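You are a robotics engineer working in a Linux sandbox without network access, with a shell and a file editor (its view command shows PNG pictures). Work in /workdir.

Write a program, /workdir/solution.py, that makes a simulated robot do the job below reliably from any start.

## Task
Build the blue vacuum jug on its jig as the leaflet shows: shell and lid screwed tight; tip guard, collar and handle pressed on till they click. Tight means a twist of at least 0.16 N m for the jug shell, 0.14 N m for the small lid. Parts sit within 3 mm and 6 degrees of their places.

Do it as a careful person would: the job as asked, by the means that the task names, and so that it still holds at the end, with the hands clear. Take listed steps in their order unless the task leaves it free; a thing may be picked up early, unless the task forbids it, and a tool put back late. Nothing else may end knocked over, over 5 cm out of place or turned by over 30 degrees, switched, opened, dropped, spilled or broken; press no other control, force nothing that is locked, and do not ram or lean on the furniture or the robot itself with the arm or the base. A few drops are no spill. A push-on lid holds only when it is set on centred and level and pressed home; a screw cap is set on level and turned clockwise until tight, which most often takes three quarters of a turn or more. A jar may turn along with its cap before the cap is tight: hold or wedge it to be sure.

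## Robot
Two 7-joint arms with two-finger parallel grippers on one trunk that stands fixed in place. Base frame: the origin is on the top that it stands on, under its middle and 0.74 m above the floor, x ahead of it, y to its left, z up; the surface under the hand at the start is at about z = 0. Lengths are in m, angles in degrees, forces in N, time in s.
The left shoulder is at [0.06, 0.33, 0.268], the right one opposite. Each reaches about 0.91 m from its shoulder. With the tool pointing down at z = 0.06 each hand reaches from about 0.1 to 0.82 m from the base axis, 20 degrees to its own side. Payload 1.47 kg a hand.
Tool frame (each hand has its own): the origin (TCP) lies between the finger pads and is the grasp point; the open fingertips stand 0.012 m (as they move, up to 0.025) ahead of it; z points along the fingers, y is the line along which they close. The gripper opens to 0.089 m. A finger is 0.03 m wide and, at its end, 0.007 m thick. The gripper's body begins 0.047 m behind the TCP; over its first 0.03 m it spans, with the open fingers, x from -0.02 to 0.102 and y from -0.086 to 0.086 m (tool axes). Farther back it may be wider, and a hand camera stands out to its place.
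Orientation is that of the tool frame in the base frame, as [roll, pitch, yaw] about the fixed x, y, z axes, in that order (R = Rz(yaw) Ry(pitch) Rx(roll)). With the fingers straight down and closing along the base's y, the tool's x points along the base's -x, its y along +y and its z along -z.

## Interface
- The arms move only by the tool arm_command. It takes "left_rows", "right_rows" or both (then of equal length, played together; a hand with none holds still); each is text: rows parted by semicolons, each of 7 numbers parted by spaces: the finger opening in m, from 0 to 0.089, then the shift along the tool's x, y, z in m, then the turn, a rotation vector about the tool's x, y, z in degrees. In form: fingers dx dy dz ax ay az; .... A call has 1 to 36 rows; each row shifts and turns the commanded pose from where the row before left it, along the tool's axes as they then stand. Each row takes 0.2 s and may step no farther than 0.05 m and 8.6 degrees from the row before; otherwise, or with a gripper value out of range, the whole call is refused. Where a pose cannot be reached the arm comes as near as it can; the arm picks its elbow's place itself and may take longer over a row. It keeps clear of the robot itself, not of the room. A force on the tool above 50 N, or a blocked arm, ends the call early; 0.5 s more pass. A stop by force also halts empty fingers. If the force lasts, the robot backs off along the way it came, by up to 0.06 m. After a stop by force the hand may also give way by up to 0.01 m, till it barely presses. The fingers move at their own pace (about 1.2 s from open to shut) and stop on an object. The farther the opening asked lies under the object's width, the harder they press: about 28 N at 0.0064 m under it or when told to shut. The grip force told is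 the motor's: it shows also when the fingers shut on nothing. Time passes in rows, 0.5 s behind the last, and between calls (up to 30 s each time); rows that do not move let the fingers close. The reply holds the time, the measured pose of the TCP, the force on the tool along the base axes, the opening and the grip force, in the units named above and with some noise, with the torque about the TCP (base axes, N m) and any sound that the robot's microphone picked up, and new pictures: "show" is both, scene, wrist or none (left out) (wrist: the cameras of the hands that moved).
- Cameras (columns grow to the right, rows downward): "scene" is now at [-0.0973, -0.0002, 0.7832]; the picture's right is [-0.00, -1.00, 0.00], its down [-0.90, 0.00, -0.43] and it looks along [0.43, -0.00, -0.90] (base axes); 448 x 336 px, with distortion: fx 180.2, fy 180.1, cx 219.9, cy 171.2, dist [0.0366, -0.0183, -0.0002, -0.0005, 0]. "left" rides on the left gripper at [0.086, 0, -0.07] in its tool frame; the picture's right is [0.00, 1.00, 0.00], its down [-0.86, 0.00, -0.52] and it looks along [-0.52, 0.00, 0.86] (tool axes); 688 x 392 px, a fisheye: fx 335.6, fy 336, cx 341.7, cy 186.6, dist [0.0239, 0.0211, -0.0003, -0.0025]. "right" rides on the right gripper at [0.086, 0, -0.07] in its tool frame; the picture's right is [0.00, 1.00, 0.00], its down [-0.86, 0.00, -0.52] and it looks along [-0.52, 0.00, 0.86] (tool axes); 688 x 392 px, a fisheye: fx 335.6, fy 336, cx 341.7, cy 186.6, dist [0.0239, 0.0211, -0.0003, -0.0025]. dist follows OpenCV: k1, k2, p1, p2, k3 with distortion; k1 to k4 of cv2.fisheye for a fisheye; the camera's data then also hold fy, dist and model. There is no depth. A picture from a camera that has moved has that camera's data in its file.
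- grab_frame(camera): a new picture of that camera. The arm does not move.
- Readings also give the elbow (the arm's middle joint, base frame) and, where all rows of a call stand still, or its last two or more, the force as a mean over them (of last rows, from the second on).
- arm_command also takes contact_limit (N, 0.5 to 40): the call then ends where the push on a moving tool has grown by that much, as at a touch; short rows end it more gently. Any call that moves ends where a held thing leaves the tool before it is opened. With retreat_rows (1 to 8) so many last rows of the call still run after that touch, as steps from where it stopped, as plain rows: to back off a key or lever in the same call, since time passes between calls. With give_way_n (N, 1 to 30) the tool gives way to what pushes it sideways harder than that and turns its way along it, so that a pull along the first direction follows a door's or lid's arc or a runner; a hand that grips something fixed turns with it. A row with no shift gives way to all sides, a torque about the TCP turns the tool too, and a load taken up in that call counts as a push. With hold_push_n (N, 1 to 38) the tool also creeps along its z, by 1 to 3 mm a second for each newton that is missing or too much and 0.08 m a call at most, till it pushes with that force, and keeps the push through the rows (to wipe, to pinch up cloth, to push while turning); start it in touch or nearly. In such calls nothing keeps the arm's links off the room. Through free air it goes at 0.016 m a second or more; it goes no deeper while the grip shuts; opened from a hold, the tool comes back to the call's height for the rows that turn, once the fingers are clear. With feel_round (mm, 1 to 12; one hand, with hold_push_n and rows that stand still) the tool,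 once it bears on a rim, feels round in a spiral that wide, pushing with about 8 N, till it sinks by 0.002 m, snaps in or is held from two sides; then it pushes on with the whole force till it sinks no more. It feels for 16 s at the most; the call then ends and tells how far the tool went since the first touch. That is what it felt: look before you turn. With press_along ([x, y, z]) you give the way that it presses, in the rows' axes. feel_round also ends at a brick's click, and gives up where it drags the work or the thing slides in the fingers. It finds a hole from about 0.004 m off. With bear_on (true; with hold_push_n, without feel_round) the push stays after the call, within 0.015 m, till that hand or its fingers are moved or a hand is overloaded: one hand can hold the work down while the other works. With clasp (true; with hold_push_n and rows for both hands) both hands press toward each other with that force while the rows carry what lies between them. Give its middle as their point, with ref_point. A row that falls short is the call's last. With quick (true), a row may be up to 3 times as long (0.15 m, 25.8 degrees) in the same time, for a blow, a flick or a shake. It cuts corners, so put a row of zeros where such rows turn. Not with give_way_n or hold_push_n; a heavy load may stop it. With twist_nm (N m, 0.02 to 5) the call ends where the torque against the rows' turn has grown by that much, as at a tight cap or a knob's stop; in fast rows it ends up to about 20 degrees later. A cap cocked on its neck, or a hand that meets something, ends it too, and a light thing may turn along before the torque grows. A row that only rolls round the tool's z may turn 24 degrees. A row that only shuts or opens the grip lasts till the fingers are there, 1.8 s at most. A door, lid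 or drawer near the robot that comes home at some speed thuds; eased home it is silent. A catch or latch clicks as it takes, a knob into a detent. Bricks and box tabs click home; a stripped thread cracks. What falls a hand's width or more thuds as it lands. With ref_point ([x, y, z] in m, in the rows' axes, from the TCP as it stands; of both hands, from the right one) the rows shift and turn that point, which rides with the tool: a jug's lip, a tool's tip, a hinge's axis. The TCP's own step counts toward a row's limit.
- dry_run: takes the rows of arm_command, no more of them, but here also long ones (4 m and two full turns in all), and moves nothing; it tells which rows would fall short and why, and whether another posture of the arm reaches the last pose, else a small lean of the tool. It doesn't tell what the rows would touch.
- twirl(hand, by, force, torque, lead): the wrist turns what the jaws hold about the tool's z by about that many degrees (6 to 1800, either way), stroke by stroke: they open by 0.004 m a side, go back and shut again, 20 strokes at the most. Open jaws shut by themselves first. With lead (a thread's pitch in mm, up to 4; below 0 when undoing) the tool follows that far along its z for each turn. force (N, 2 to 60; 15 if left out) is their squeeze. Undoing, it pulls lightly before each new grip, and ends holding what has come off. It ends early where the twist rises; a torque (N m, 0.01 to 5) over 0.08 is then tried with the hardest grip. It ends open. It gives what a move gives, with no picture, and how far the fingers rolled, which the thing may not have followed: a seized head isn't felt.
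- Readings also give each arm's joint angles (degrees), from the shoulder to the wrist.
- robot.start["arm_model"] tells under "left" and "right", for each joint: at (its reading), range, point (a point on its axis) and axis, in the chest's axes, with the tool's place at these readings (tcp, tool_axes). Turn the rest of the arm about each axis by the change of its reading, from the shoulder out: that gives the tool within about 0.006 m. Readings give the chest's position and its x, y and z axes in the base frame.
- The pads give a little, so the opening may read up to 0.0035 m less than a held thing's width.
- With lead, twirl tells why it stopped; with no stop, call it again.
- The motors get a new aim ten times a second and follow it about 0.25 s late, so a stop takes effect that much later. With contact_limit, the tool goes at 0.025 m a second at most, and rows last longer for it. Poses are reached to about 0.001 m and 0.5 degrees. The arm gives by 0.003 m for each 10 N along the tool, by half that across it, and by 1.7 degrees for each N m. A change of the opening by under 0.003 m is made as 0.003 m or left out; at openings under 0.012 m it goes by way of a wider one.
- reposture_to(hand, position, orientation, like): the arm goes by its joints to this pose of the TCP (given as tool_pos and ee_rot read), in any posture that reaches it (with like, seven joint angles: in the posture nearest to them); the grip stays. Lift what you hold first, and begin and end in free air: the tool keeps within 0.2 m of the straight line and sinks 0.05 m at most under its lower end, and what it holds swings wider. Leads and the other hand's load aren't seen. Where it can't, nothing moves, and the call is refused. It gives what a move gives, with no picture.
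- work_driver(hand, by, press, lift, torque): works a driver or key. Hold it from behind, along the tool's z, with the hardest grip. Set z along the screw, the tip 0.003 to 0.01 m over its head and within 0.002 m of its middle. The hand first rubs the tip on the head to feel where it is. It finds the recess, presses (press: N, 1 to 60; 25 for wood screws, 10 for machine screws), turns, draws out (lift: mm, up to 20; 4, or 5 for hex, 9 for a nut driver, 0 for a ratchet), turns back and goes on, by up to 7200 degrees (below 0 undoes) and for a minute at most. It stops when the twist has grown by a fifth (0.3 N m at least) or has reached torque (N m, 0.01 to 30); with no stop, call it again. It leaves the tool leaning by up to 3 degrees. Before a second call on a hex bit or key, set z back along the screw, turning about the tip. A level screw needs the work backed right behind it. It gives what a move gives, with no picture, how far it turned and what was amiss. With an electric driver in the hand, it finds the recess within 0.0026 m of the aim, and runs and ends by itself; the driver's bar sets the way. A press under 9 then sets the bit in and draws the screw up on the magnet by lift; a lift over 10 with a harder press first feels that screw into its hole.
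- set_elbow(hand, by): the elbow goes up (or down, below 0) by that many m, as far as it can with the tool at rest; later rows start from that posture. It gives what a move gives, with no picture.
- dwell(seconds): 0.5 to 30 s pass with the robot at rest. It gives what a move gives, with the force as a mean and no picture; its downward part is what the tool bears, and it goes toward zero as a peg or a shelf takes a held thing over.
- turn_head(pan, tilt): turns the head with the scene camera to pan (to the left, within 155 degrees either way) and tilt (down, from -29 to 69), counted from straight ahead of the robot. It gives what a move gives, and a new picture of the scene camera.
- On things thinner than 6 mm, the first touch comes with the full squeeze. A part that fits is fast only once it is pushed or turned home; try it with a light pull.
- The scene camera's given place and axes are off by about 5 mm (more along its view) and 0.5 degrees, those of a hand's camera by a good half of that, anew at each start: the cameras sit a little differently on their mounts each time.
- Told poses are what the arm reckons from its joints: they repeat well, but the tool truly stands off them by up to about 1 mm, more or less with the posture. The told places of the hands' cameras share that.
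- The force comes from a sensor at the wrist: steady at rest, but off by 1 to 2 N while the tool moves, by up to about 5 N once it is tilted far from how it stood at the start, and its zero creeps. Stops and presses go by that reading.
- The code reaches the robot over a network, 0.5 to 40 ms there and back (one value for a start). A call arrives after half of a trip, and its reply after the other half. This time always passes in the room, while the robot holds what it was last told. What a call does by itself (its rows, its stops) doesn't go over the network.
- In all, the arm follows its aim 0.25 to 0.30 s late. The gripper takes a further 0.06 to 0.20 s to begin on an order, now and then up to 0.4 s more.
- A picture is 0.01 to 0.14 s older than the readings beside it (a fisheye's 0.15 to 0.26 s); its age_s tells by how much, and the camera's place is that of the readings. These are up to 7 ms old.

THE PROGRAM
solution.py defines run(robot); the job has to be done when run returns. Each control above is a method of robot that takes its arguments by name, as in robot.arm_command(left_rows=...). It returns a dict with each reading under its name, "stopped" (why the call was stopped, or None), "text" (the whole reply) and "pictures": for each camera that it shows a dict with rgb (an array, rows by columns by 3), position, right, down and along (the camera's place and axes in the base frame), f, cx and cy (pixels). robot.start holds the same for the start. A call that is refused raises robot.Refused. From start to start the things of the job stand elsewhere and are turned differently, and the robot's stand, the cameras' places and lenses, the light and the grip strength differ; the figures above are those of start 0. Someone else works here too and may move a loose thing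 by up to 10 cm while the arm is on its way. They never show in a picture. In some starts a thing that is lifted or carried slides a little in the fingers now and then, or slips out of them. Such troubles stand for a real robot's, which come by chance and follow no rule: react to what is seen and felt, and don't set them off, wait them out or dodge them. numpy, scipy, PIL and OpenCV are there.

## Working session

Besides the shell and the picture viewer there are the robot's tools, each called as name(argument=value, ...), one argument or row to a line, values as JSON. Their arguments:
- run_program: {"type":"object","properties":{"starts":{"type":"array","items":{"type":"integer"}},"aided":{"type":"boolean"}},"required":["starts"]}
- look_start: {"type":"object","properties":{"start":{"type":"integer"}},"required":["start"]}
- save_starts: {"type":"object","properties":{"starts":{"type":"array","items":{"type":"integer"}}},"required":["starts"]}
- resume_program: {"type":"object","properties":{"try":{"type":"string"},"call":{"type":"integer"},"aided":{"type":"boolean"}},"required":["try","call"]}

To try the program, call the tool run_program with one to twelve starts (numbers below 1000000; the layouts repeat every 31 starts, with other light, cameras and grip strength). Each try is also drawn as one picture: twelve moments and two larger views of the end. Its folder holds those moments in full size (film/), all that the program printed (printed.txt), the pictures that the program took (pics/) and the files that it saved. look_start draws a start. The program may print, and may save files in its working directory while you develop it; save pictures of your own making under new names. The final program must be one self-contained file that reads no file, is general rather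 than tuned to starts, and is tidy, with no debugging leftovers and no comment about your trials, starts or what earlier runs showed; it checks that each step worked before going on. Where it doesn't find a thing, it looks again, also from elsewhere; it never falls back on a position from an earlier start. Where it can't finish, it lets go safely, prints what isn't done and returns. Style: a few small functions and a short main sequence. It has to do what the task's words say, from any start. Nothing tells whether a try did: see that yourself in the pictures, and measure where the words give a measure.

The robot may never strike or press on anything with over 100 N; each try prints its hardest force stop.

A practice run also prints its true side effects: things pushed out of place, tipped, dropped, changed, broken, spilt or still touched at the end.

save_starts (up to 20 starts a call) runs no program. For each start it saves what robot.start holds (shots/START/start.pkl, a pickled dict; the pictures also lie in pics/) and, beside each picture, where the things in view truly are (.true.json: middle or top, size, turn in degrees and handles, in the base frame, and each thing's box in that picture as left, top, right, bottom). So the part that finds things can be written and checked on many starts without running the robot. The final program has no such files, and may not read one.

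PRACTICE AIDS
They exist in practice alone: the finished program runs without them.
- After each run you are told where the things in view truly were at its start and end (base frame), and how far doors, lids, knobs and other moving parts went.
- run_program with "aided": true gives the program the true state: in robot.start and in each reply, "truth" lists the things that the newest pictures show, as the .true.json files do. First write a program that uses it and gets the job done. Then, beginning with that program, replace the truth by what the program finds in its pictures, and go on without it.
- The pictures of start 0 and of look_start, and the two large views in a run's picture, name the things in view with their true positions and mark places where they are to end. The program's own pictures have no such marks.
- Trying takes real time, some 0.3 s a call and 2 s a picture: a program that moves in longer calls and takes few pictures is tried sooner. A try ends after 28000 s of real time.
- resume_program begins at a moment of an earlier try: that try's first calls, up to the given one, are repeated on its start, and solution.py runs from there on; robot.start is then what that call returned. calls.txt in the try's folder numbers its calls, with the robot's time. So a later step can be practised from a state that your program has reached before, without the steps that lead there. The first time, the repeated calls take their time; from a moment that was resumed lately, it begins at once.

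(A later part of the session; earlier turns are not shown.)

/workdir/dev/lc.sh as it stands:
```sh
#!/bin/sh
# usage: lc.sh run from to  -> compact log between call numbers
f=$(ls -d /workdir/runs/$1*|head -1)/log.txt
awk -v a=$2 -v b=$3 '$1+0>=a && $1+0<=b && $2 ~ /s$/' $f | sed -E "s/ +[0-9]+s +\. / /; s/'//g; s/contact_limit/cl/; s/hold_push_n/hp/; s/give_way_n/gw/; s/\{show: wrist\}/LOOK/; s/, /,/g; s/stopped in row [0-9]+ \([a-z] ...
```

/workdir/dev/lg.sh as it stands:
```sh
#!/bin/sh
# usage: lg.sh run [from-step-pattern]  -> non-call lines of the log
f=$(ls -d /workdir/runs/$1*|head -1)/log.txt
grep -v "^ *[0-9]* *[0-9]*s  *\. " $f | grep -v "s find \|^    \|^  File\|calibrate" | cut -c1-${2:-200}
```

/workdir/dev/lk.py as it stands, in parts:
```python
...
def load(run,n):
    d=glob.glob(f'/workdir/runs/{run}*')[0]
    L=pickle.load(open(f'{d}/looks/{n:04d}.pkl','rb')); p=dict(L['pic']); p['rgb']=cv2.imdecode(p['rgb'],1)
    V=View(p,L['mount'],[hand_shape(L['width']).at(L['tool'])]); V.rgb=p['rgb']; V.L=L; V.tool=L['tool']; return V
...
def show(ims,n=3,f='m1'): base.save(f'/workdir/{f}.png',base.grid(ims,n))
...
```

run_program(
  starts=[124,125,126,127,128,129,130,131],
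  aided=true,
)

```text
start 124: the program ran to its end; ended at 481 s after 274 calls; force stops 0; side effects: none; picture: runs/058_start124/film.png
truly, at the start (base frame, m): small base cap middle [0.16, 0.216, 0.01], turned -117.0 degrees; rubber cushion middle [0.395, -0.102, 0.006], turned -141.0 degrees; glass liner middle [0.225, 0.063, 0.068], turned -109.0 degrees; neck gasket middle [0.329, 0.274, 0.006], turned 102.0 degrees; trim ring middle [0.103, -0.168, 0.002], turned -49.0 degrees; short strainer middle [0.126, -0.071, 0.021], turned 15.0 degrees; tip guard middle [0.19, -0.008, 0.006], turned -40.0 degrees; jug shell middle [0.393, 0.097, 0.043], turned 67.0 degrees; spout collar middle [0.326, -0.294, 0.018], turned 28.0 degrees; jug handle middle [0.415, -0.351, 0.064], turned 90.0 degrees; small lid middle [0.364, -0.434, 0.016], turned 177.0 degrees; leaflet middle [0.584, -0.09, 0.133], turned -90.0 degrees
truly, at the end (base frame, m): small base cap middle [0.28, -0.09, 0.022], turned -153.0 degrees; rubber cushion middle [0.395, -0.102, 0.006], turned -141.0 degrees; glass liner middle [0.225, 0.063, 0.068], turned -109.0 degrees; neck gasket middle [0.329, 0.274, 0.006], turned 102.0 degrees; trim ring middle [0.103, -0.168, 0.002], turned -49.0 degrees; short strainer middle [0.126, -0.071, 0.021], turned 15.0 degrees; tip guard middle [0.281, -0.108, 0.03], turned 1.0 degrees; jug shell middle [0.279, 0.421, 0.068], turned -91.0 degrees; spout collar middle [0.326, -0.294, 0.018], turned 28.0 degrees; jug handle middle [0.415, -0.351, 0.064], turned 90.0 degrees; small lid middle [0.364, -0.434, 0.016], turned 177.0 degrees
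moving the shell to a free place
moving the base cap to a free place
base cap: it is not between the fingers
tip guard: the left hand did not get there (stopped in row 1 (left hand): the held thing left the tool; the commanded pose is now the measured one)
tip guard: not found: tip guard
EXC SystemError('dev abort')

start 125: the program ran to its end; ended at 998 s after 644 calls; force stops 0; side effects: none; picture: runs/058_start125/film.png
truly, at the start (base frame, m): small base cap middle [0.163, -0.002, 0.01], turned 58.0 degrees; rubber cushion middle [0.286, 0.254, 0.006], turned 0.0 degrees; glass liner middle [0.398, 0.279, 0.068], turned 47.0 degrees; neck gasket middle [0.221, 0.381, 0.006], turned -89.0 degrees; trim ring middle [0.083, 0.211, 0.002], turned -74.0 degrees; short strainer middle [0.365, -0.067, 0.021], turned 26.0 degrees; tip guard middle [0.258, 0.305, 0.006], turned -119.0 degrees; jug shell middle [0.431, 0.091, 0.042], turned 51.0 degrees; spout collar middle [0.155, -0.128, 0.018], turned 179.0 degrees; jug handle middle [0.415, -0.151, 0.064], turned 90.0 degrees; small lid middle [0.398, -0.268, 0.016], turned -138.0 degrees; leaflet middle [0.584, 0.11, 0.133], turned -90.0 degrees
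truly, at the end (base frame, m): small base cap middle [0.28, 0.11, 0.022], turned 31.0 degrees; trim ring middle [0.281, 0.109, 0.146], turned -11.0 degrees; short strainer middle [0.281, 0.11, 0.15], turned 57.0 degrees; jug shell middle [0.28, 0.11, 0.092], turned 79.0 degrees; spout collar middle [0.28, 0.11, 0.167], turned -86.0 degrees; jug handle middle [0.275, 0.167, 0.132], turned -86.0 degrees; small lid middle [0.279, 0.117, 0.188], turned -85.0 degrees; leaflet middle [0.584, 0.11, 0.133], turned -90.0 degrees
moving the tip guard to a free place
moving the shell to a free place
moving the shell to a free place
shell: it was set down askew
moving the trim ring to a free place
the jug is built

start 126: the program ran to its end; ended at 910 s after 595 calls; force stops 0; side effects: none; picture: runs/058_start126/film.png
truly, at the start (base frame, m): small base cap middle [0.156, 0.213, 0.01], turned 122.0 degrees; rubber cushion middle [0.232, 0.354, 0.006], turned 27.0 degrees; glass liner middle [0.356, 0.448, 0.068], turned -151.0 degrees; neck gasket middle [0.358, 0.022, 0.006], turned 89.0 degrees; trim ring middle [0.199, -0.096, 0.002], turned -42.0 degrees; short strainer middle [0.105, -0.142, 0.021], turned 133.0 degrees; tip guard middle [0.412, 0.342, 0.006], turned 133.0 degrees; jug shell middle [0.302, 0.2, 0.043], turned -162.0 degrees; spout collar middle [0.322, -0.13, 0.018], turned -133.0 degrees; jug handle middle [0.365, -0.251, 0.064], turned 90.0 degrees; small lid middle [0.213, -0.346, 0.016], turned -66.0 degrees; leaflet middle [0.534, 0.01, 0.133], turned -90.0 degrees
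truly, at the end (base frame, m): small base cap middle [0.23, 0.01, 0.022], turned 150.0 degrees; trim ring middle [0.23, 0.01, 0.146], turned 20.0 degrees; short strainer middle [0.23, 0.009, 0.15], turned 134.0 degrees; jug shell middle [0.23, 0.01, 0.092], turned -69.0 degrees; spout collar middle [0.23, 0.01, 0.167], turned -89.0 degrees; jug handle middle [0.229, 0.067, 0.132], turned -89.0 degrees; small lid middle [0.23, 0.017, 0.188], turned -88.0 degrees
moving the cushion to a free place
moving the shell to a free place
moving the lid to a free place
moving the base cap to a free place
the jug is built

start 127: the program ran to its end; ended at 402 s after 203 calls; force stops 0; side effects: asm shell on the floor; picture: runs/058_start127/film.png
truly, at the start (base frame, m): small base cap middle [0.08, 0.223, 0.01], turned -84.0 degrees; rubber cushion middle [0.197, 0.48, 0.006], turned -112.0 degrees; glass liner middle [0.167, 0.405, 0.068], turned 179.0 degrees; neck gasket middle [0.282, 0.255, 0.006], turned 69.0 degrees; trim ring middle [0.137, 0.004, 0.002], turned 45.0 degrees; short strainer middle [0.288, -0.186, 0.021], turned -115.0 degrees; tip guard middle [0.383, 0.201, 0.006], turned 60.0 degrees; jug shell middle [0.342, 0.116, 0.045], turned 12.0 degrees; spout collar middle [0.266, -0.031, 0.018], turned 14.0 degrees; jug handle middle [0.365, -0.151, 0.064], turned 90.0 degrees; small lid middle [0.379, -0.291, 0.016], turned 162.0 degrees; leaflet middle [0.534, 0.132, 0.133], turned -90.0 degrees
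truly, at the end (base frame, m): small base cap middle [0.08, 0.223, 0.01], turned -84.0 degrees; rubber cushion middle [0.44, 0.54, 0.006], turned -142.0 degrees; glass liner middle [0.167, 0.405, 0.068], turned 179.0 degrees; neck gasket middle [0.282, 0.255, 0.006], turned 69.0 degrees; trim ring middle [0.137, 0.004, 0.002], turned 45.0 degrees; short strainer middle [0.288, -0.186, 0.021], turned -115.0 degrees; tip guard middle [0.383, 0.201, 0.006], turned 60.0 degrees; spout collar middle [0.266, -0.031, 0.018], turned 14.0 degrees; jug handle middle [0.365, -0.151, 0.064], turned 90.0 degrees; small lid middle [0.379, -0.291, 0.016], turned 162.0 degrees; leaflet middle [0.534, 0.132, 0.133], turned -90.0 degrees
moving the cushion to a free place
moving the shell to a free place
shell: it was set down askew
shell: not found: shell
EXC SystemError('dev abort')

start 128: the program ran to its end; ended at 739 s after 452 calls; force stops 0; side effects: none; picture: runs/058_start128/film.png
truly, at the start (base frame, m): small base cap middle [0.131, 0.078, 0.01], turned 16.0 degrees; rubber cushion middle [0.587, 0.367, 0.006], turned -42.0 degrees; glass liner middle [0.281, 0.297, 0.068], turned -161.0 degrees; neck gasket middle [0.33, 0.384, 0.006], turned -86.0 degrees; trim ring middle [0.346, -0.421, 0.002], turned -159.0 degrees; short strainer middle [0.351, -0.102, 0.021], turned 91.0 degrees; tip guard middle [0.162, 0.239, 0.006], turned 0.0 degrees; jug shell middle [0.363, 0.152, 0.068], turned -79.0 degrees; spout collar middle [0.384, 0.001, 0.018], turned 55.0 degrees; jug handle middle [0.415, -0.251, 0.064], turned 90.0 degrees; small lid middle [0.26, -0.114, 0.016], turned -123.0 degrees; leaflet middle [0.551, 0.098, 0.133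], turned -91.0 degrees
truly, at the end (base frame, m): small base cap middle [0.28, 0.01, 0.022], turned 30.0 degrees; glass liner middle [0.279, 0.009, 0.094], turned 113.0 degrees; neck gasket middle [0.33, 0.384, 0.006], turned -86.0 degrees; trim ring middle [0.346, -0.421, 0.002], turned -159.0 degrees; short strainer middle [0.351, -0.102, 0.021], turned 91.0 degrees; jug shell middle [0.363, 0.152, 0.068], turned -79.0 degrees; spout collar middle [0.384, 0.001, 0.018], turned 55.0 degrees; jug handle middle [0.415, -0.251, 0.064], turned 90.0 degrees; small lid middle [0.26, -0.114, 0.016], turned -123.0 degrees; leaflet middle [0.551, 0.098, 0.133], turned -91.0 degrees
moving the tip guard to a free place
cushion: it is not between the fingers
liner: the left hand did not get there (stopped in row 4 (left hand): the held thing left the tool; the commanded pose is now the measured one)
liner: it sits 3.9 mm and 3 degrees off
liner: no arm can reach it
liner: no arm can reach it
liner: no arm can reach it
EXC SystemError('dev abort')

start 129: the program ran to its end; ended at 15 s after 9 calls; force stops 0; side effects: none; picture: runs/058_start129/film.png
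truly, at the start (base frame, m): small base cap middle [0.271, 0.355, 0.01], turned 90.0 degrees; rubber cushion middle [0.179, 0.428, 0.006], turned 152.0 degrees; glass liner middle [0.333, 0.591, 0.068], turned -101.0 degrees; neck gasket middle [0.106, 0.45, 0.006], turned -148.0 degrees; trim ring middle [0.318, -0.178, 0.002], turned 105.0 degrees; short strainer middle [0.15, -0.013, 0.021], turned 127.0 degrees; tip guard middle [0.265, 0.471, 0.006], turned 167.0 degrees; jug shell middle [0.405, 0.274, 0.043], turned 68.0 degrees; spout collar middle [0.411, 0.069, 0.018], turned 97.0 degrees; jug handle middle [0.415, -0.051, 0.064], turned 90.0 degrees; small lid middle [0.324, -0.057, 0.016], turned -3.0 degrees; leaflet middle [0.584, 0.21, 0.133], turned -90.0 degrees
truly, at the end (base frame, m): small base cap middle [0.271, 0.355, 0.01], turned 90.0 degrees; rubber cushion middle [0.179, 0.428, 0.006], turned 152.0 degrees; glass liner middle [0.333, 0.591, 0.068], turned -101.0 degrees; neck gasket middle [0.106, 0.45, 0.006], turned -148.0 degrees; trim ring middle [0.318, -0.178, 0.002], turned 105.0 degrees; short strainer middle [0.15, -0.013, 0.021], turned 127.0 degrees; tip guard middle [0.265, 0.471, 0.006], turned 167.0 degrees; jug shell middle [0.405, 0.274, 0.043], turned 68.0 degrees; spout collar middle [0.411, 0.069, 0.018], turned 97.0 degrees; jug handle middle [0.415, -0.051, 0.064], turned 90.0 degrees; small lid middle [0.324, -0.057, 0.016], turned -3.0 degrees
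giving up: the left arm finds no way to its rest
the left hand is not clear: the left arm finds no way to its rest
not done: base cap, tip guard, cushion, liner, gasket, shell, trim ring, collar, handle, strainer, lid

start 130: the program ran to its end; ended at 1077 s after 653 calls; force stops 0; side effects: none; picture: runs/058_start130/film.png
truly, at the start (base frame, m): small base cap middle [0.357, 0.224, 0.01], turned 176.0 degrees; rubber cushion middle [0.122, 0.202, 0.006], turned -57.0 degrees; glass liner middle [0.216, 0.276, 0.068], turned -113.0 degrees; neck gasket middle [0.178, 0.408, 0.006], turned -147.0 degrees; trim ring middle [0.095, -0.074, 0.002], turned -51.0 degrees; short strainer middle [0.101, 0.064, 0.021], turned 77.0 degrees; tip guard middle [0.395, 0.09, 0.006], turned -21.0 degrees; jug shell middle [0.468, 0.409, 0.043], turned 111.0 degrees; spout collar middle [0.254, -0.131, 0.018], turned -135.0 degrees; jug handle middle [0.365, -0.201, 0.064], turned 90.0 degrees; small lid middle [0.138, -0.183, 0.016], turned -53.0 degrees; leaflet middle [0.534, 0.06, 0.133], turned -90.0 degrees
truly, at the end (base frame, m): small base cap middle [0.23, 0.06, 0.022], turned 151.0 degrees; trim ring middle [0.229, 0.06, 0.146], turned 101.0 degrees; jug shell middle [0.23, 0.06, 0.092], turned 121.0 degrees; spout collar middle [0.23, 0.06, 0.167], turned -87.0 degrees; jug handle middle [0.227, 0.117, 0.132], turned -87.0 degrees; small lid middle [0.229, 0.067, 0.188], turned -83.0 degrees
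moving the cushion to a free place
moving the shell to a free place
tip guard: it is not between the fingers
lid: it sits 0.8 mm and 7 degrees off
lid: not found: lid
EXC SystemError('dev abort')

start 131: the program ran to its end; ended at 364 s after 210 calls; force stops 0; side effects: none; picture: runs/058_start131/film.png
truly, at the start (base frame, m): small base cap middle [0.404, 0.291, 0.01], turned -161.0 degrees; rubber cushion middle [0.159, 0.312, 0.006], turned -138.0 degrees; glass liner middle [0.473, 0.459, 0.068], turned -152.0 degrees; neck gasket middle [0.181, 0.435, 0.006], turned 108.0 degrees; trim ring middle [0.503, -0.206, 0.002], turned 125.0 degrees; short strainer middle [0.169, -0.111, 0.021], turned 168.0 degrees; tip guard middle [0.296, 0.434, 0.006], turned 91.0 degrees; jug shell middle [0.411, 0.127, 0.043], turned 37.0 degrees; spout collar middle [0.342, -0.039, 0.018], turned 5.0 degrees; jug handle middle [0.415, -0.151, 0.064], turned 90.0 degrees; small lid middle [0.257, -0.297, 0.016], turned -172.0 degrees; leaflet middle [0.584, 0.11, 0.133], turned -90.0 degrees
truly, at the end (base frame, m): small base cap middle [0.28, 0.11, 0.022], turned 147.0 degrees; rubber cushion middle [0.159, 0.312, 0.006], turned -138.0 degrees; glass liner middle [0.473, 0.459, 0.068], turned -152.0 degrees; neck gasket middle [0.181, 0.435, 0.006], turned 108.0 degrees; trim ring middle [0.503, -0.206, 0.002], turned 125.0 degrees; short strainer middle [0.169, -0.111, 0.021], turned 168.0 degrees; tip guard middle [0.28, 0.11, 0.028], turned 31.0 degrees; jug shell middle [0.482, -0.442, 0.068], turned 129.0 degrees; spout collar middle [0.342, -0.039, 0.018], turned 5.0 degrees; jug handle middle [0.415, -0.151, 0.064], turned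 90.0 degrees; small lid middle [0.327, -0.3, 0.016], turned -179.0 degrees; leaflet middle [0.584, 0.11, 0.133], turned -90.0 degrees
moving the shell to a free place
moving the lid to a free place
cushion: no arm can reach it
cushion: no arm can reach it
cushion: no arm can reach it
EXC SystemError('dev abort')
```

```bash
cd /workdir; sh dev/lg.sh 058_start124 200 | grep -v "^$" | head -50; sh dev/lc.sh 058_start124 180 200 200
```

```text
 89  300s === STEP base cap
 89  304s take shell left lean 90 [  51.   33.    0.   97.  -30.   79. -132.]
 93  314s close_look shell True [0.21, 0.86] [325.6 115.3  47.8] t93.6 y164.1 | err [-2.  -0.4  0.5] truth t94 y67.0
 97  319s close_look shell True [0.41, 0.7] [325.8 115.6  47.5] t93.6 y164.1 | err [-1.7 -0.1  0.2] truth t94 y67.0
102  328s PRINT moving the shell to a free place
107  338s refit shell [0.2, 0.87, 0.86] moved [-0.4  0.8  0.5] [ 0.  -0.1  0.1] | err [ 0.9 -0.2 -1.1] truth t0 y-90.0
111  344s lower -1.2
116  349s restage shell True [280. 420.   0.] t0.0 y120.0
116  353s take base cap left lean 35 [ 44.  -9.   0. 154.   3.  70.   3.]
120  361s close_look base cap True [0.38, 0.83] [160.8 215.   -0. ] t0.0 y0.0 | err [ 0.8 -1.   0.1] truth t0 y-117.0
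124  367s close_look base cap True [0.64, 0.73] [161.1 214.5   0. ] t0.0 y0.0 | err [ 1.1 -1.5  0.1] truth t0 y-117.0
129  375s PRINT moving the base cap to a free place
132  384s refit base cap [0.66, 0.76, 0.76] moved [ 0. -0.  0.] [-0. -0.  0.] | err [ 1.8 -0.4 -0.5] truth t0 y-117.0
135  390s lower -0.2
140  396s restage base cap True [360.  60.   0.] t0.0 y-0.0
140  397s take base cap left lean 0 [ 42.   1.   0. 141.  -0.  37.   2.]
144  402s close_look base cap True [0.3, 0.84] [358.5  60.3   0. ] t0.0 y-0.0 | err [0.5 0.3 0. ] truth t0 y-117.0
148  407s close_look base cap False [0.02, 0.05] [358.5  60.3   0. ] t0.0 y-0.0 | err [-64.5  73.3   0. ] truth t0 y-117.0
148  407s PRINT base cap: it is not between the fingers
163  431s take base cap left lean 0 [ 43.  16.   0. 121.  -0.  43.   3.]
167  438s close_look base cap True [0.32, 0.9] [423.8 -13.1   0. ] t0.0 y0.0 | err [ 0.8 -0.1  0.1] truth t0 y-117.0
171  442s close_look base cap True [0.32, 0.87] [423.7 -13.3   0. ] t0.0 y0.0 | err [ 0.7 -0.3  0.1] truth t0 y-117.0
179  454s refit base cap [0.73, 0.76, 0.76] moved [0. 0. 0.] [-0.  0. -0.] | err [1.2 0.3 0.2] truth t0 y-118.0
179  455s line_up [0.68] [281.  -90.3  12. ] t0.0 y-0.4 shift [0.9 1.3 0. ]
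181  458s lower 0.4
187  470s inspect base cap [0.75] [-0.7  0.1  0.2] t0.3 y-0.0 | err [ 0.3 -0.2  0.3] truth t0 y-153.0
187  470s === STEP tip guard
189  476s take tip guard left lean 0 [ 69.  -6.   0. 149.  -0.  36. -11.]
194  484s close_look tip guard True [0.74, 0.91] [190.3  -8.9   0. ] t0.0 y0.0 | err [ 0.3 -0.9 -0.4] truth t0 y-40.0
198  489s close_look tip guard True [0.43, 0.78] [189.9  -8.1   0. ] t0.0 y0.0 | err [-0.1 -0.1 -0.4] truth t0 y-40.0
206  502s refit tip guard [0.34, 0.7, 0.7] moved [-0.1  0.4 -0.5] [-0. -0.  0.] | err [-0.   0.7 -0.3] truth t0 y-10.0
206  503s line_up [0.79] [280.3 -90.1  22.5] t0.0 y29.6 shift [0.2 1.5 0. ]
208  505s PRINT tip guard: the left hand did not get there (stopped in row 1 (left hand): the held thing left the tool; the commanded pose is now the measured one)
274  610s PRINT tip guard: not found: tip guard
274  610s Traceback (most recent call last):
jug.Trouble: not found: tip guard
During handling of the above exception, another exception occurred:
Traceback (most recent call last):
SystemError: dev abort
274  610s END
180 arm l 1 324.0 [0.2811,-0.0901,0.0533] [-180.0,0.2,-40.5] q21.8 F [0.1,0.2,-0.2] M [-0.03,0.02,0.02] w 0.0784 16.6 
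181 arm l 5 {cl: 4} 325.4 [0.2817,-0.0904,0.0454] [-179.9,0.2,-40.5] q21.9 F [0.2,0.1,0.5] M [-0.03,0.02,0.02] w 0.0784 16.9 ["TOUCH
181 458s lower 0.4
182 arm l 22 {hp: 5,twist_nm: 0.12} 328.7 [0.2809,-0.0916,0.04] [-180.0,-0.1,-77.3] q-12.1 F [0.1,-1.4,0.0] M [-0.06,0.04,0.01] w 0.0788 18.2 [the torque grew by the amount asked
183 arm l 8 {hp: 1,gw: 1} 330.8 [0.2811,-0.0917,0.0398] [-180.0,0.0,-77.3] q-11.9 F [0.2,-0.3,0.3] M [-0.02,0.02,0.0] w 0.0788 16.4 
184 arm l 2 332.1 [0.2811,-0.0917,0.0398] [-180.0,0.0,-77.3] q-11.9 F [0.1,0.1,0.1] M [-0.02,0.02,0.01] w 0.0881 0.1 
185 arm l 3 333.3 [0.2811,-0.0915,0.0515] [-180.0,0.0,-77.3] q-12.1 F [0.1,0.2,0.1] M [-0.03,0.01,0.01] w 0.0881 0.1 
186 arm l 3 334.4 [0.2811,-0.0919,0.0968] [-180.0,0.0,-77.3] q-13.0 F [0.2,0.2,-0.1] M [-0.03,0.02,0.01] w 0.0881 0.1 
187 arm l 1 LOOK 335.1 [0.2808,-0.0914,0.0967] [-180.0,0.0,-77.3] q-13.0 F [0.2,0.1,0.0] M [-0.02,0.03,0.01] w 0.0881 0.1 
187 470s inspect base cap [0.75] [-0.7 0.1 0.2] t0.3 y-0.0 | err [ 0.3 -0.2 0.3] truth t0 y-153.0
187 470s === STEP tip guard
188 rep l 1 337.3 [0.4171,0.1451,0.2515] [-178.0,0.6,-38.0] q-9.5 F [0.2,0.1,0.1] M [-0.02,0.02,0.01] w 0.0881 0.0 
189 rep l 1 338.6 [0.3293,0.3593,0.3602] [179.6,-0.4,0.1] q-6.2 F [0.0,0.3,0.2] M [-0.03,0.02,0.01] w 0.0881 0.1 
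189 476s take tip guard left lean 0 [ 69. -6. 0. 149. -0. 36. -11.]
190 arm l 2 344.2 [0.3299,0.3603,0.3599] [-179.9,0.1,0.1] q-6.1 F [0.2,0.3,0.2] M [-0.04,0.03,0.01] w 0.0281 0.0 
191 rep l 1 345.7 [0.3776,0.1712,0.2569] [-179.9,0.1,-40.2] q-13.6 F [0.1,0.2,0.2] M [-0.03,0.01,0.01] w 0.0281 0.0 
192 rep l 1 347.8 [0.2607,-0.0089,0.1389] [-179.9,0.1,-79.8] q-20.7 F [0.1,0.2,0.0] M [-0.04,0.01,0.0] w 0.0281 0.0 
193 rep l 1 348.7 [0.1908,-0.009,0.0896] [-179.8,0.1,-79.8] q-11.7 F [0.0,0.2,0.1] M [-0.03,0.0,0.0] w 0.0281 0.0 
194 arm l 1 LOOK 349.6 [0.191,-0.0089,0.0896] [-179.9,0.1,-79.8] q-11.9 F [0.1,0.1,0.2] M [-0.01,0.01,0.01] w 0.0281 0.0 
194 484s close_look tip guard True [0.74,0.91] [190.3 -8.9 0. ] t0.0 y0.0 | err [ 0.3 -0.9 -0.4] truth t0 y-40.0
195 arm l 1 351.1 [0.1901,-0.0091,0.0844] [-179.9,0.1,-79.9] q-11.7 F [0.2,0.1,0.2] M [-0.02,0.03,0.01] w 0.0281 0.0 
196 arm l 6 {cl: 8} 353.7 [0.1908,-0.0088,0.0313] [-179.9,0.1,-79.9] q-9.7 F [0.0,0.0,0.2] M [0.0,0.01,0.02] w 0.0281 0.1 
197 arm l 1 354.4 [0.1899,-0.0091,0.0292] [-179.9,0.1,-79.8] q-9.4 F [0.0,0.0,0.1] M [0.01,0.01,0.02] w 0.0281 0.0 
198 arm l 1 LOOK 355.2 [0.1898,-0.0089,0.0291] [-179.9,0.1,-79.9] q-9.4 F [0.1,0.1,0.2] M [-0.01,0.03,0.01] w 0.0281 0.0 
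198 489s close_look tip guard True [0.43,0.78] [189.9 -8.1 0. ] t0.0 y0.0 | err [-0.1 -0.1 -0.4] truth t0 y-40.0
199 arm l 1 356.0 [0.1897,-0.0081,0.0293] [-179.9,0.1,-79.8] q-9.5 F [0.1,0.1,0.1] M [-0.01,0.01,0.01] w 0.0281 0.1 
200 arm l 2 357.5 [0.1898,-0.0081,0.0294] [-179.9,0.1,-79.8] q-9.5 F [0.1,0.1,0.2] M [-0.02,0.03,0.01] w 0.0148 20.9 
```

```bash
cd /workdir && sh dev/lg.sh 058_start127 200 | head -30; sh dev/lc.sh 058_start129 0 20 200
```

```text
 99  321s === STEP base cap
 99  325s take cushion left lean 35 [-53.   1.   0. 143.   4.  70.   4.]
102  331s close_look cushion True [0.64, 0.77] [197.4 480.   -0. ] t0.0 y0.0 | err [ 0.4 -0.  -0.1] truth t0 y-112.0
106  336s close_look cushion True [0.66, 0.74] [197.3 480.   -0. ] t0.0 y0.0 | err [ 0.3  0.  -0.1] truth t0 y-112.0
111  343s PRINT moving the cushion to a free place
114  350s refit cushion [0.4, 0.87, 0.86] moved [-0.2 -0.3 -0.4] [ 0.  0. -0.] | err [ 0.3  0.4 -0.1] truth t0 y-142.0
117  356s lower -0.2
122  361s restage cushion True [440. 540.   0.] t0.0 y-30.0
122  365s take shell right lean 90 [ 65.  10.   0. 127.  -4.  41.  55.]
126  375s close_look shell True [0.09, 0.51] [404.8 131.6  48. ] t93.6 y12.5 | err [-3.6  0.8 -1.3] truth t89 y12.0
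131  381s close_look shell True [0.19, 0.46] [401.8 129.9  47.9] t93.6 y12.5 | err [-6.7 -0.9 -1.4] truth t89 y12.0
136  389s PRINT moving the shell to a free place
141  400s refit shell [0.02, 0.02, 0.41] moved [-4.3 -0.  35.7] [  0.  -25.1  -0. ] | err [ 1.8  0.  -4. ] truth t41 y-29.0
145  406s lower 12.9
148  410s restage TROUBLE it was set down askew []
148  410s PRINT shell: it was set down askew
203  537s PRINT shell: not found: shell
203  537s Traceback (most recent call last):
jug.Trouble: not found: shell

During handling of the above exception, another exception occurred:

Traceback (most recent call last):
SystemError: dev abort

203  537s END
 1 arm l 4 1.4 [0.0684,0.7305,0.38] [180.0,0.0,-180.0] q91.7 F [-0.5,0.0,-0.2] M [0.0,-0.07,0.01] w 0.0888 0.1 
 2 arm r 7 3.4 [0.4596,0.0513,0.3794] [-180.0,0.0,-180.0] q-135.2 F [-0.2,0.4,-0.3] M [-0.05,-0.02,0.0] w 0.0888 0.0 
 3 rep r 1 5.5 [0.4495,-0.1967,0.4062] [179.5,1.2,89.9] q-70.7 F [0.0,0.0,0.1] M [0.0,0.01,0.01] w 0.0888 0.1 
 4 rep r 1 7.5 [0.3299,-0.3605,0.36] [-179.7,-0.1,-0.1] q-6.2 F [0.0,0.0,0.2] M [0.01,0.01,0.0] w 0.0888 0.0 
 4 7s PRINT giving up: the left arm finds no way to its rest
 5 arm l 3 10.3 [0.0685,0.7304,0.3916] [180.0,0.0,-180.0] q91.7 F [-0.5,-0.4,-0.3] M [0.06,-0.07,0.0] w 0.0888 0.0 
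 6 arm l 3 11.4 [0.0682,0.7306,0.4376] [179.9,0.0,-180.0] q91.7 F [-0.3,0.0,0.1] M [0.01,-0.03,0.01] w 0.0888 0.0 
 6 10s PRINT the left hand is not clear: the left arm finds no way to its rest
 7 arm r 3 13.0 [0.33,-0.3602,0.3714] [-179.8,-0.1,0.0] q-6.3 F [-0.1,0.0,0.0] M [-0.01,-0.01,-0.01] w 0.0888 0.0 
 8 arm r 3 14.2 [0.3301,-0.3603,0.4168] [-179.8,-0.2,0.0] q-6.2 F [-0.1,0.0,0.1] M [0.01,-0.01,0.0] w 0.0888 0.0 
 9 rep r 1 15.2 [0.33,-0.3605,0.3598] [-179.8,-0.1,0.0] q-6.2 F [-0.1,-0.1,0.1] M [0.01,-0.01,0.0] w 0.0888 0.0 
 9 13s PRINT not done: base cap,tip guard,cushion,liner,gasket,shell,trim ring,collar,handle,strainer,lid
 9 13s END
```

```bash
cd /workdir && sh dev/lc.sh 058_start124 200 212 200; sh dev/lc.sh 058_start127 126 150 200; cd dev; python - <<'E'
from lk import *
ims=[load('058_start127',n).rgb for n in (126,131,134,141)]
show(ims,2)
E
```

```text
200 arm l 2 357.5 [0.1898,-0.0081,0.0294] [-179.9,0.1,-79.8] q-9.5 F [0.1,0.1,0.2] M [-0.02,0.03,0.01] w 0.0148 20.9 
201 arm l 1 LOOK 358.2 [0.1898,-0.0081,0.0294] [-179.9,0.1,-79.8] q-9.5 F [0.0,0.1,0.2] M [-0.01,0.0,0.01] w 0.0148 20.9 
202 arm l 4 359.6 [0.1896,-0.0076,0.0447] [-179.9,0.1,-79.8] q-10.3 F [0.1,0.2,0.1] M [-0.04,0.02,0.0] w 0.0148 20.7 
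203 arm l 4 360.9 [0.1897,-0.0072,0.0892] [-179.9,0.1,-79.8] q-12.0 F [0.2,0.2,0.0] M [-0.02,0.02,0.01] w 0.0148 21.3 
204 rep l 1 362.3 [0.2799,-0.0916,0.1014] [-179.9,0.2,-50.2] q12.6 F [0.0,0.2,0.0] M [-0.03,0.01,0.0] w 0.0148 21.3 
205 arm l 3 {cl: 6} 363.9 [0.2804,-0.0913,0.0761] [180.0,0.1,-50.3] q12.6 F [0.1,0.2,0.2] M [-0.01,0.01,0.01] w 0.0148 20.7 
206 arm l 1 LOOK 364.7 [0.2804,-0.0912,0.076] [180.0,0.2,-50.3] q12.6 F [0.0,0.1,0.2] M [-0.01,0.0,0.01] w 0.0148 21.5 
206 502s refit tip guard [0.34,0.7,0.7] moved [-0.1 0.4 -0.5] [-0. -0. 0.] | err [-0. 0.7 -0.3] truth t0 y-10.0
206 503s line_up [0.79] [280.3 -90.1 22.5] t0.0 y29.6 shift [0.2 1.5 0. ]
207 arm l 1 366.2 [0.281,-0.0897,0.0679] [179.9,0.1,-50.4] q12.2 F [-0.1,0.2,0.2] M [-0.02,-0.01,0.01] w 0.0081 0.0 [the held thing left the tool
208 dwe l 1 {seconds: 0.5} 367.2 [0.2811,-0.0898,0.0679] [179.9,0.1,-50.4] q12.2 F [0.1,0.2,0.2] M [-0.02,0.01,0.01] w 0.0081 0.0 
208 505s PRINT tip guard: the left hand did not get there (the held thing left the tool
209 arm l 3 368.3 [0.2811,-0.0898,0.0679] [179.9,0.1,-50.4] q12.2 F [0.1,0.2,0.2] M [-0.03,0.02,0.01] w 0.0081 0.0 
210 arm l 2 369.6 [0.2811,-0.0898,0.0679] [179.9,0.1,-50.4] q12.2 F [0.1,0.2,0.3] M [-0.03,0.01,0.01] w 0.0233 0.0 
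211 arm l 3 370.8 [0.281,-0.0899,0.0795] [179.9,0.0,-50.4] q12.2 F [0.2,0.1,-0.2] M [-0.01,0.03,0.0] w 0.0233 0.0 
212 arm l 3 371.9 [0.2811,-0.0897,0.1255] [179.8,0.0,-50.3] q12.0 F [0.0,0.2,0.1] M [-0.03,0.01,0.0] w 0.0233 0.1 
126 arm r 1 LOOK 254.7 [0.2705,0.0999,0.1092] [179.9,-3.4,12.6] q55.7 F [-0.2,0.0,-0.3] M [0.02,0.0,-0.02] w 0.064 0.0 
126 375s close_look shell True [0.09,0.51] [404.8 131.6 48. ] t93.6 y12.5 | err [-3.6 0.8 -1.3] truth t89 y12.0
127 arm r 1 255.7 [0.2648,0.1004,0.105] [179.9,-3.4,12.6] q56.5 F [-0.1,-0.1,-0.2] M [0.03,0.0,-0.01] w 0.064 0.0 
128 arm r 6 {cl: 8} 258.4 [0.2686,0.1013,0.0524] [179.9,-3.4,12.6] q57.4 F [0.0,0.0,0.2] M [0.01,0.01,-0.01] w 0.064 0.1 
129 arm r 1 259.1 [0.2686,0.1016,0.0491] [179.9,-3.4,12.6] q57.5 F [-0.1,0.1,0.3] M [-0.01,0.0,-0.01] w 0.064 0.1 
130 arm r 1 259.9 [0.2685,0.1017,0.0502] [180.0,-3.4,12.6] q57.4 F [-0.2,0.1,0.1] M [-0.01,-0.01,-0.02] w 0.064 0.0 
131 arm r 1 LOOK 260.6 [0.2685,0.1016,0.05] [180.0,-3.4,12.6] q57.4 F [-0.4,0.0,0.1] M [0.01,-0.05,-0.01] w 0.064 0.1 
131 381s close_look shell True [0.19,0.46] [401.8 129.9 47.9] t93.6 y12.5 | err [-6.7 -0.9 -1.4] truth t89 y12.0
132 arm r 1 261.5 [0.2655,0.0998,0.0494] [179.9,-3.4,12.6] q57.8 F [-0.3,0.0,0.3] M [0.02,-0.04,-0.02] w 0.064 0.2 
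133 arm r 2 263.6 [0.2654,0.0998,0.0495] [179.9,-3.4,12.6] q57.8 F [-0.2,-0.1,0.2] M [0.03,-0.01,-0.01] w 0.0504 16.6 
134 arm r 1 LOOK 264.3 [0.2654,0.0998,0.0495] [179.9,-3.4,12.6] q57.8 F [0.0,0.0,0.2] M [0.02,0.0,-0.01] w 0.0504 16.8 
135 arm r 5 265.9 [0.2659,0.0995,0.0659] [180.0,-3.4,12.6] q57.3 F [-0.1,0.0,-0.3] M [0.0,0.01,-0.02] w 0.0504 16.8 
136 arm r 4 267.3 [0.2656,0.0991,0.1099] [179.9,-3.3,12.6] q56.2 F [-0.1,-0.1,-0.7] M [0.01,0.04,-0.02] w 0.0504 17.1 
136 389s PRINT moving the shell to a free place
137 rep r 1 269.5 [0.2663,0.099,0.2303] [180.0,-3.4,12.6] q54.3 F [0.4,0.3,-0.7] M [-0.04,0.1,-0.02] w 0.0504 16.6 
138 rep r 1 271.7 [0.4186,-0.1218,0.4022] [-177.5,-4.5,0.7] q29.1 F [-0.2,0.1,-0.7] M [0.0,0.02,-0.02] w 0.0504 16.8 
139 rep r 1 273.0 [0.4068,-0.3154,0.2501] [168.2,41.0,-19.2] q15.8 F [0.8,0.9,-0.4] M [-0.09,0.09,0.09] w 0.0504 16.5 
140 rep r 1 274.3 [0.3086,-0.4447,0.1987] [3.5,89.7,153.4] q2.0 F [1.1,1.5,-0.5] M [-0.02,-0.03,0.27] w 0.0504 16.3 
141 arm r 1 LOOK 275.8 [0.3087,-0.445,0.1997] [21.4,90.0,171.5] q2.0 F [0.9,1.9,-0.5] M [-0.02,-0.02,0.3] w 0.0504 16.4 
141 400s refit shell [0.02,0.02,0.41] moved [-4.3 -0. 35.7] [ 0. -25.1 -0. ] | err [ 1.8 0. -4. ] truth t41 y-29.0
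142 arm r 4 277.4 [0.3651,-0.4774,0.1685] [-161.3,90.0,-11.2] q2.1 F [0.8,1.7,-0.4] M [-0.02,-0.04,0.27] w 0.0504 16.0 
143 arm r 3 {cl: 6} 278.9 [0.3653,-0.4776,0.144] [-163.9,90.0,-13.9] q1.9 F [1.0,1.6,-0.4] M [-0.03,-0.04,0.28] w 0.0504 16.6 
144 arm r 12 {cl: 4} 280.0 [0.3651,-0.4778,0.1416] [13.2,89.9,163.3] q1.9 F [1.1,1.5,-0.5] M [-0.02,-0.03,0.26] w 0.0504 16.3 ["TOUCH
145 arm r 12 {cl: 4} 280.9 [0.3653,-0.478,0.1413] [13.0,89.9,163.0] q1.9 F [1.0,1.6,-0.5] M [-0.01,-0.01,0.27] w 0.0504 16.7 ["TOUCH
145 406s lower 12.9
146 arm r 2 282.7 [0.3653,-0.478,0.1413] [13.8,89.9,163.9] q1.9 F [1.2,1.7,0.1] M [0.0,-0.01,0.3] w 0.0595 0.1 
147 arm r 3 283.9 [0.3749,-0.4839,0.1415] [-160.7,90.0,-10.6] q2.0 F [1.2,1.5,0.2] M [0.0,-0.02,0.27] w 0.0595 0.0 [heard: thud,thud]
148 arm r 3 285.0 [0.4143,-0.5058,0.1409] [-173.3,90.0,-22.9] q3.5 F [0.9,1.6,0.1] M [-0.02,0.0,0.28] w 0.0595 0.0 
148 410s restage TROUBLE it was set down askew []
148 410s PRINT shell: it was set down askew
149 rep r 1 286.6 [0.4344,-0.4614,0.2597] [-174.9,60.0,-17.7] q0.9 F [1.0,1.0,0.0] M [-0.08,0.09,0.16] w 0.0595 0.0 
150 rep r 1 288.2 [0.3921,-0.4045,0.3415] [-176.6,29.9,-9.7] q-3.0 F [0.7,0.4,0.1] M [-0.05,0.08,0.03] w 0.0595 0.0 
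```

View /workdir/m1.png

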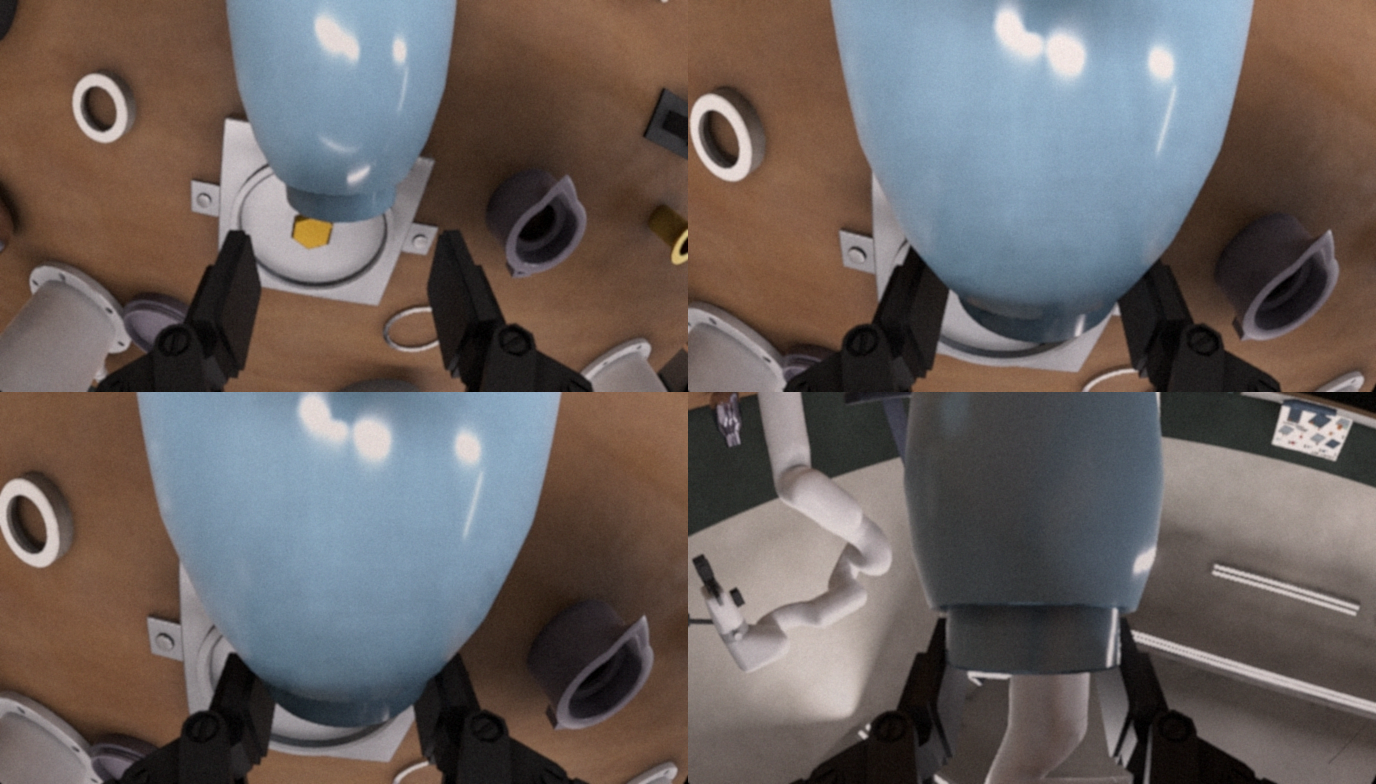

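```bash
cd /workdir && sh dev/lg.sh 058_start125 180 | awk '/take shell/{f=1} /STEP tip guard/{f=0} f' | head -32; echo; sh dev/lg.sh 058_start128 180 | awk '/STEP liner/{f=1} f' | head -22;  echo; sh dev/lc.sh 058_start128 255 272 180 | head -0
```

```text
137  390s take shell right lean 90 [ 30.  20.   0. 139. -53. -24. -58.]
144  400s close_look shell True [0.22, 0.77] [373.7 128.8  47.1] t93.6 y145.4 | err [-1.3 -0.9  0.8] truth t93 y51.0
148  405s close_look shell True [0.3, 0.65] [373.3 129.4  46.5] t93.6 y145.4 | err [-1.6 -0.3  0.2] truth t93 y51.0
153  413s PRINT moving the shell to a free place
159  429s refit shell [0.0, 1.0, 0.98] moved [-0.  -0.7 -0.1] [-0. -0. -0.] | err [ 2.4 -1.5  0.8] truth t94 y-155.0
162  433s lower -0.6
167  438s restage shell True [ 334.  -478.9   47.7] t93.6 y-60.0
167  440s take shell left lean 45 [ 49.  42.  30. 120.  15. -31.  -6.]
174  449s close_look shell True [0.12, 0.82] [ 335.3 -476.3   47.3] t93.6 y-59.9 | err [3.2 1.5 1.1] truth t94 y-155.0
178  454s close_look shell True [0.64, 0.75] [ 335.6 -476.5   46.9] t93.6 y-59.9 | err [3.4 1.4 0.6] truth t94 y-155.0
183  461s PRINT moving the shell to a free place
191  478s refit shell [0.17, 0.19, 0.56] moved [-8.6 -0.6  6.7] [ 0.1 -9.9 -0.1] | err [2.1 0.1 0.5] truth t10 y-36.0
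195  485s lower 7.5
198  488s restage TROUBLE it was set down askew []
198  488s PRINT shell: it was set down askew
209  510s take trim ring left lean 35 [ 79. -13.   0. 160.  -0.  68.  -0.]
213  517s close_look trim ring True [0.72, 0.94] [ 83.7 211.9  -0. ] t0.0 y0.0 | err [0.7 0.9 0.1] truth t0 y-74.0
218  521s close_look trim ring True [0.32, 0.76] [ 83.8 212.8   0. ] t0.0 y0.0 | err [0.8 1.8 0.1] truth t0 y-74.0
223  529s PRINT moving the trim ring to a free place
228  540s refit trim ring [0.3, 0.82, 0.8] moved [-0.1  0.9 -0.7] [-0. -0.  0.] | err [-1.7 -0.2 -0. ] truth t0 y45.0
231  545s lower 0.3
236  550s restage trim ring True [480. 540.   0.] t0.0 y120.0
236  552s take base cap right lean 0 [ 72.  -9.   0. 153.  -0.  36.  -7.]
240  557s close_look base cap True [0.67, 0.93] [163.4  -2.2  -0. ] t0.0 y0.0 | err [ 0.4 -0.2  0.1] truth t0 y58.0
244  561s close_look base cap True [0.88, 0.91] [163.4  -2.   -0. ] t0.0 y0.0 | err [ 0.4 -0.   0.1] truth t0 y58.0
252  573s refit base cap [0.7, 0.92, 0.92] moved [-0.3  0.1 -0.2] [ 0.  0. -0.] | err [ 0.6 -0.6  0.3] truth t0 y58.0
252  573s line_up [0.87] [280.4 109.8  12. ] t0.0 y-0.1 shift [ 0.2 -0.2  0. ]
254  576s lower 0.5
260  586s inspect base cap [0.78] [-0.1  0.2 -0.4] t0.2 y-0.0 | err [ 0.3 -0.1 -0.3] truth t0 y27.0
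394  820s take shell left lean 0 [-45. -34.   0. 151.   0.  63.  -5.]
397  824s close_look shell True [0.78, 0.89] [270.7 540.    0. ] t0.0 y0.0 | err [0.7 1.  0.2] truth t0 y-42.0
401  829s close_look shell True [0.7, 0.83] [270.6 540.2   0. ] t0.0 y0.0 | err [0.6 1.2 0.2] truth t0 y-42.0

232  548s === STEP liner
234  553s take liner left lean 20 [  6. -26.   0. 144.   2.  82.   5.]
237  557s close_look liner True [0.65, 0.84] [280.8 297.7  -0.7] t0.4 y-0.0 | err [-0.5  0.4 -0.8] truth t0 y-161.0
241  561s close_look liner True [0.44, 0.76] [281.2 297.6   0.4] t0.4 y-0.0 | err [-0.1  0.1  0.3] truth t0 y-161.0
247  569s PRINT liner: the left hand did not get there (stopped in row 4 (left hand): the held thing left the tool; the commanded pose is now the measured one)
265  598s take liner right lean 70 [ 63.   4.   0. 144. -70.   9.  41.]
270  604s close_look liner True [0.53, 0.7] [277.3 261.6  35.4] t92.0 y85.2 | err [-0.4  0.  -1. ] truth t92 y175.0
274  609s close_look liner True [0.39, 0.67] [277.5 260.5  35.4] t92.0 y85.2 | err [-0.2 -1.1 -0.9] truth t92 y175.0
287  631s refit liner [0.22, 0.58, 0.65] moved [ 0.1 -0.5  1. ] [ 0. -0. -0.] | err [1.6 1.8 0.2] truth t4 y113.0
287  631s line_up [nan] [279.1  10.   26. ] t0.0 y-180.0 shift [-0.6 -0.1  0. ]
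290  636s lower 7.5
294  642s lower 7.4
298  648s lower 7.5
302  653s lower 7.5
306  658s lower 7.7
310  663s lower 7.6
314  669s lower 7.5
318  674s lower 7.7
321  679s lower 1.3
325  684s inspect TROUBLE it sits 3.9 mm and 3 degrees off [0.58]
325  684s PRINT liner: it sits 3.9 mm and 3 degrees off
341  713s take liner left lean 20 [  75.   19.    0.  130. -112.   44.   13.]
```

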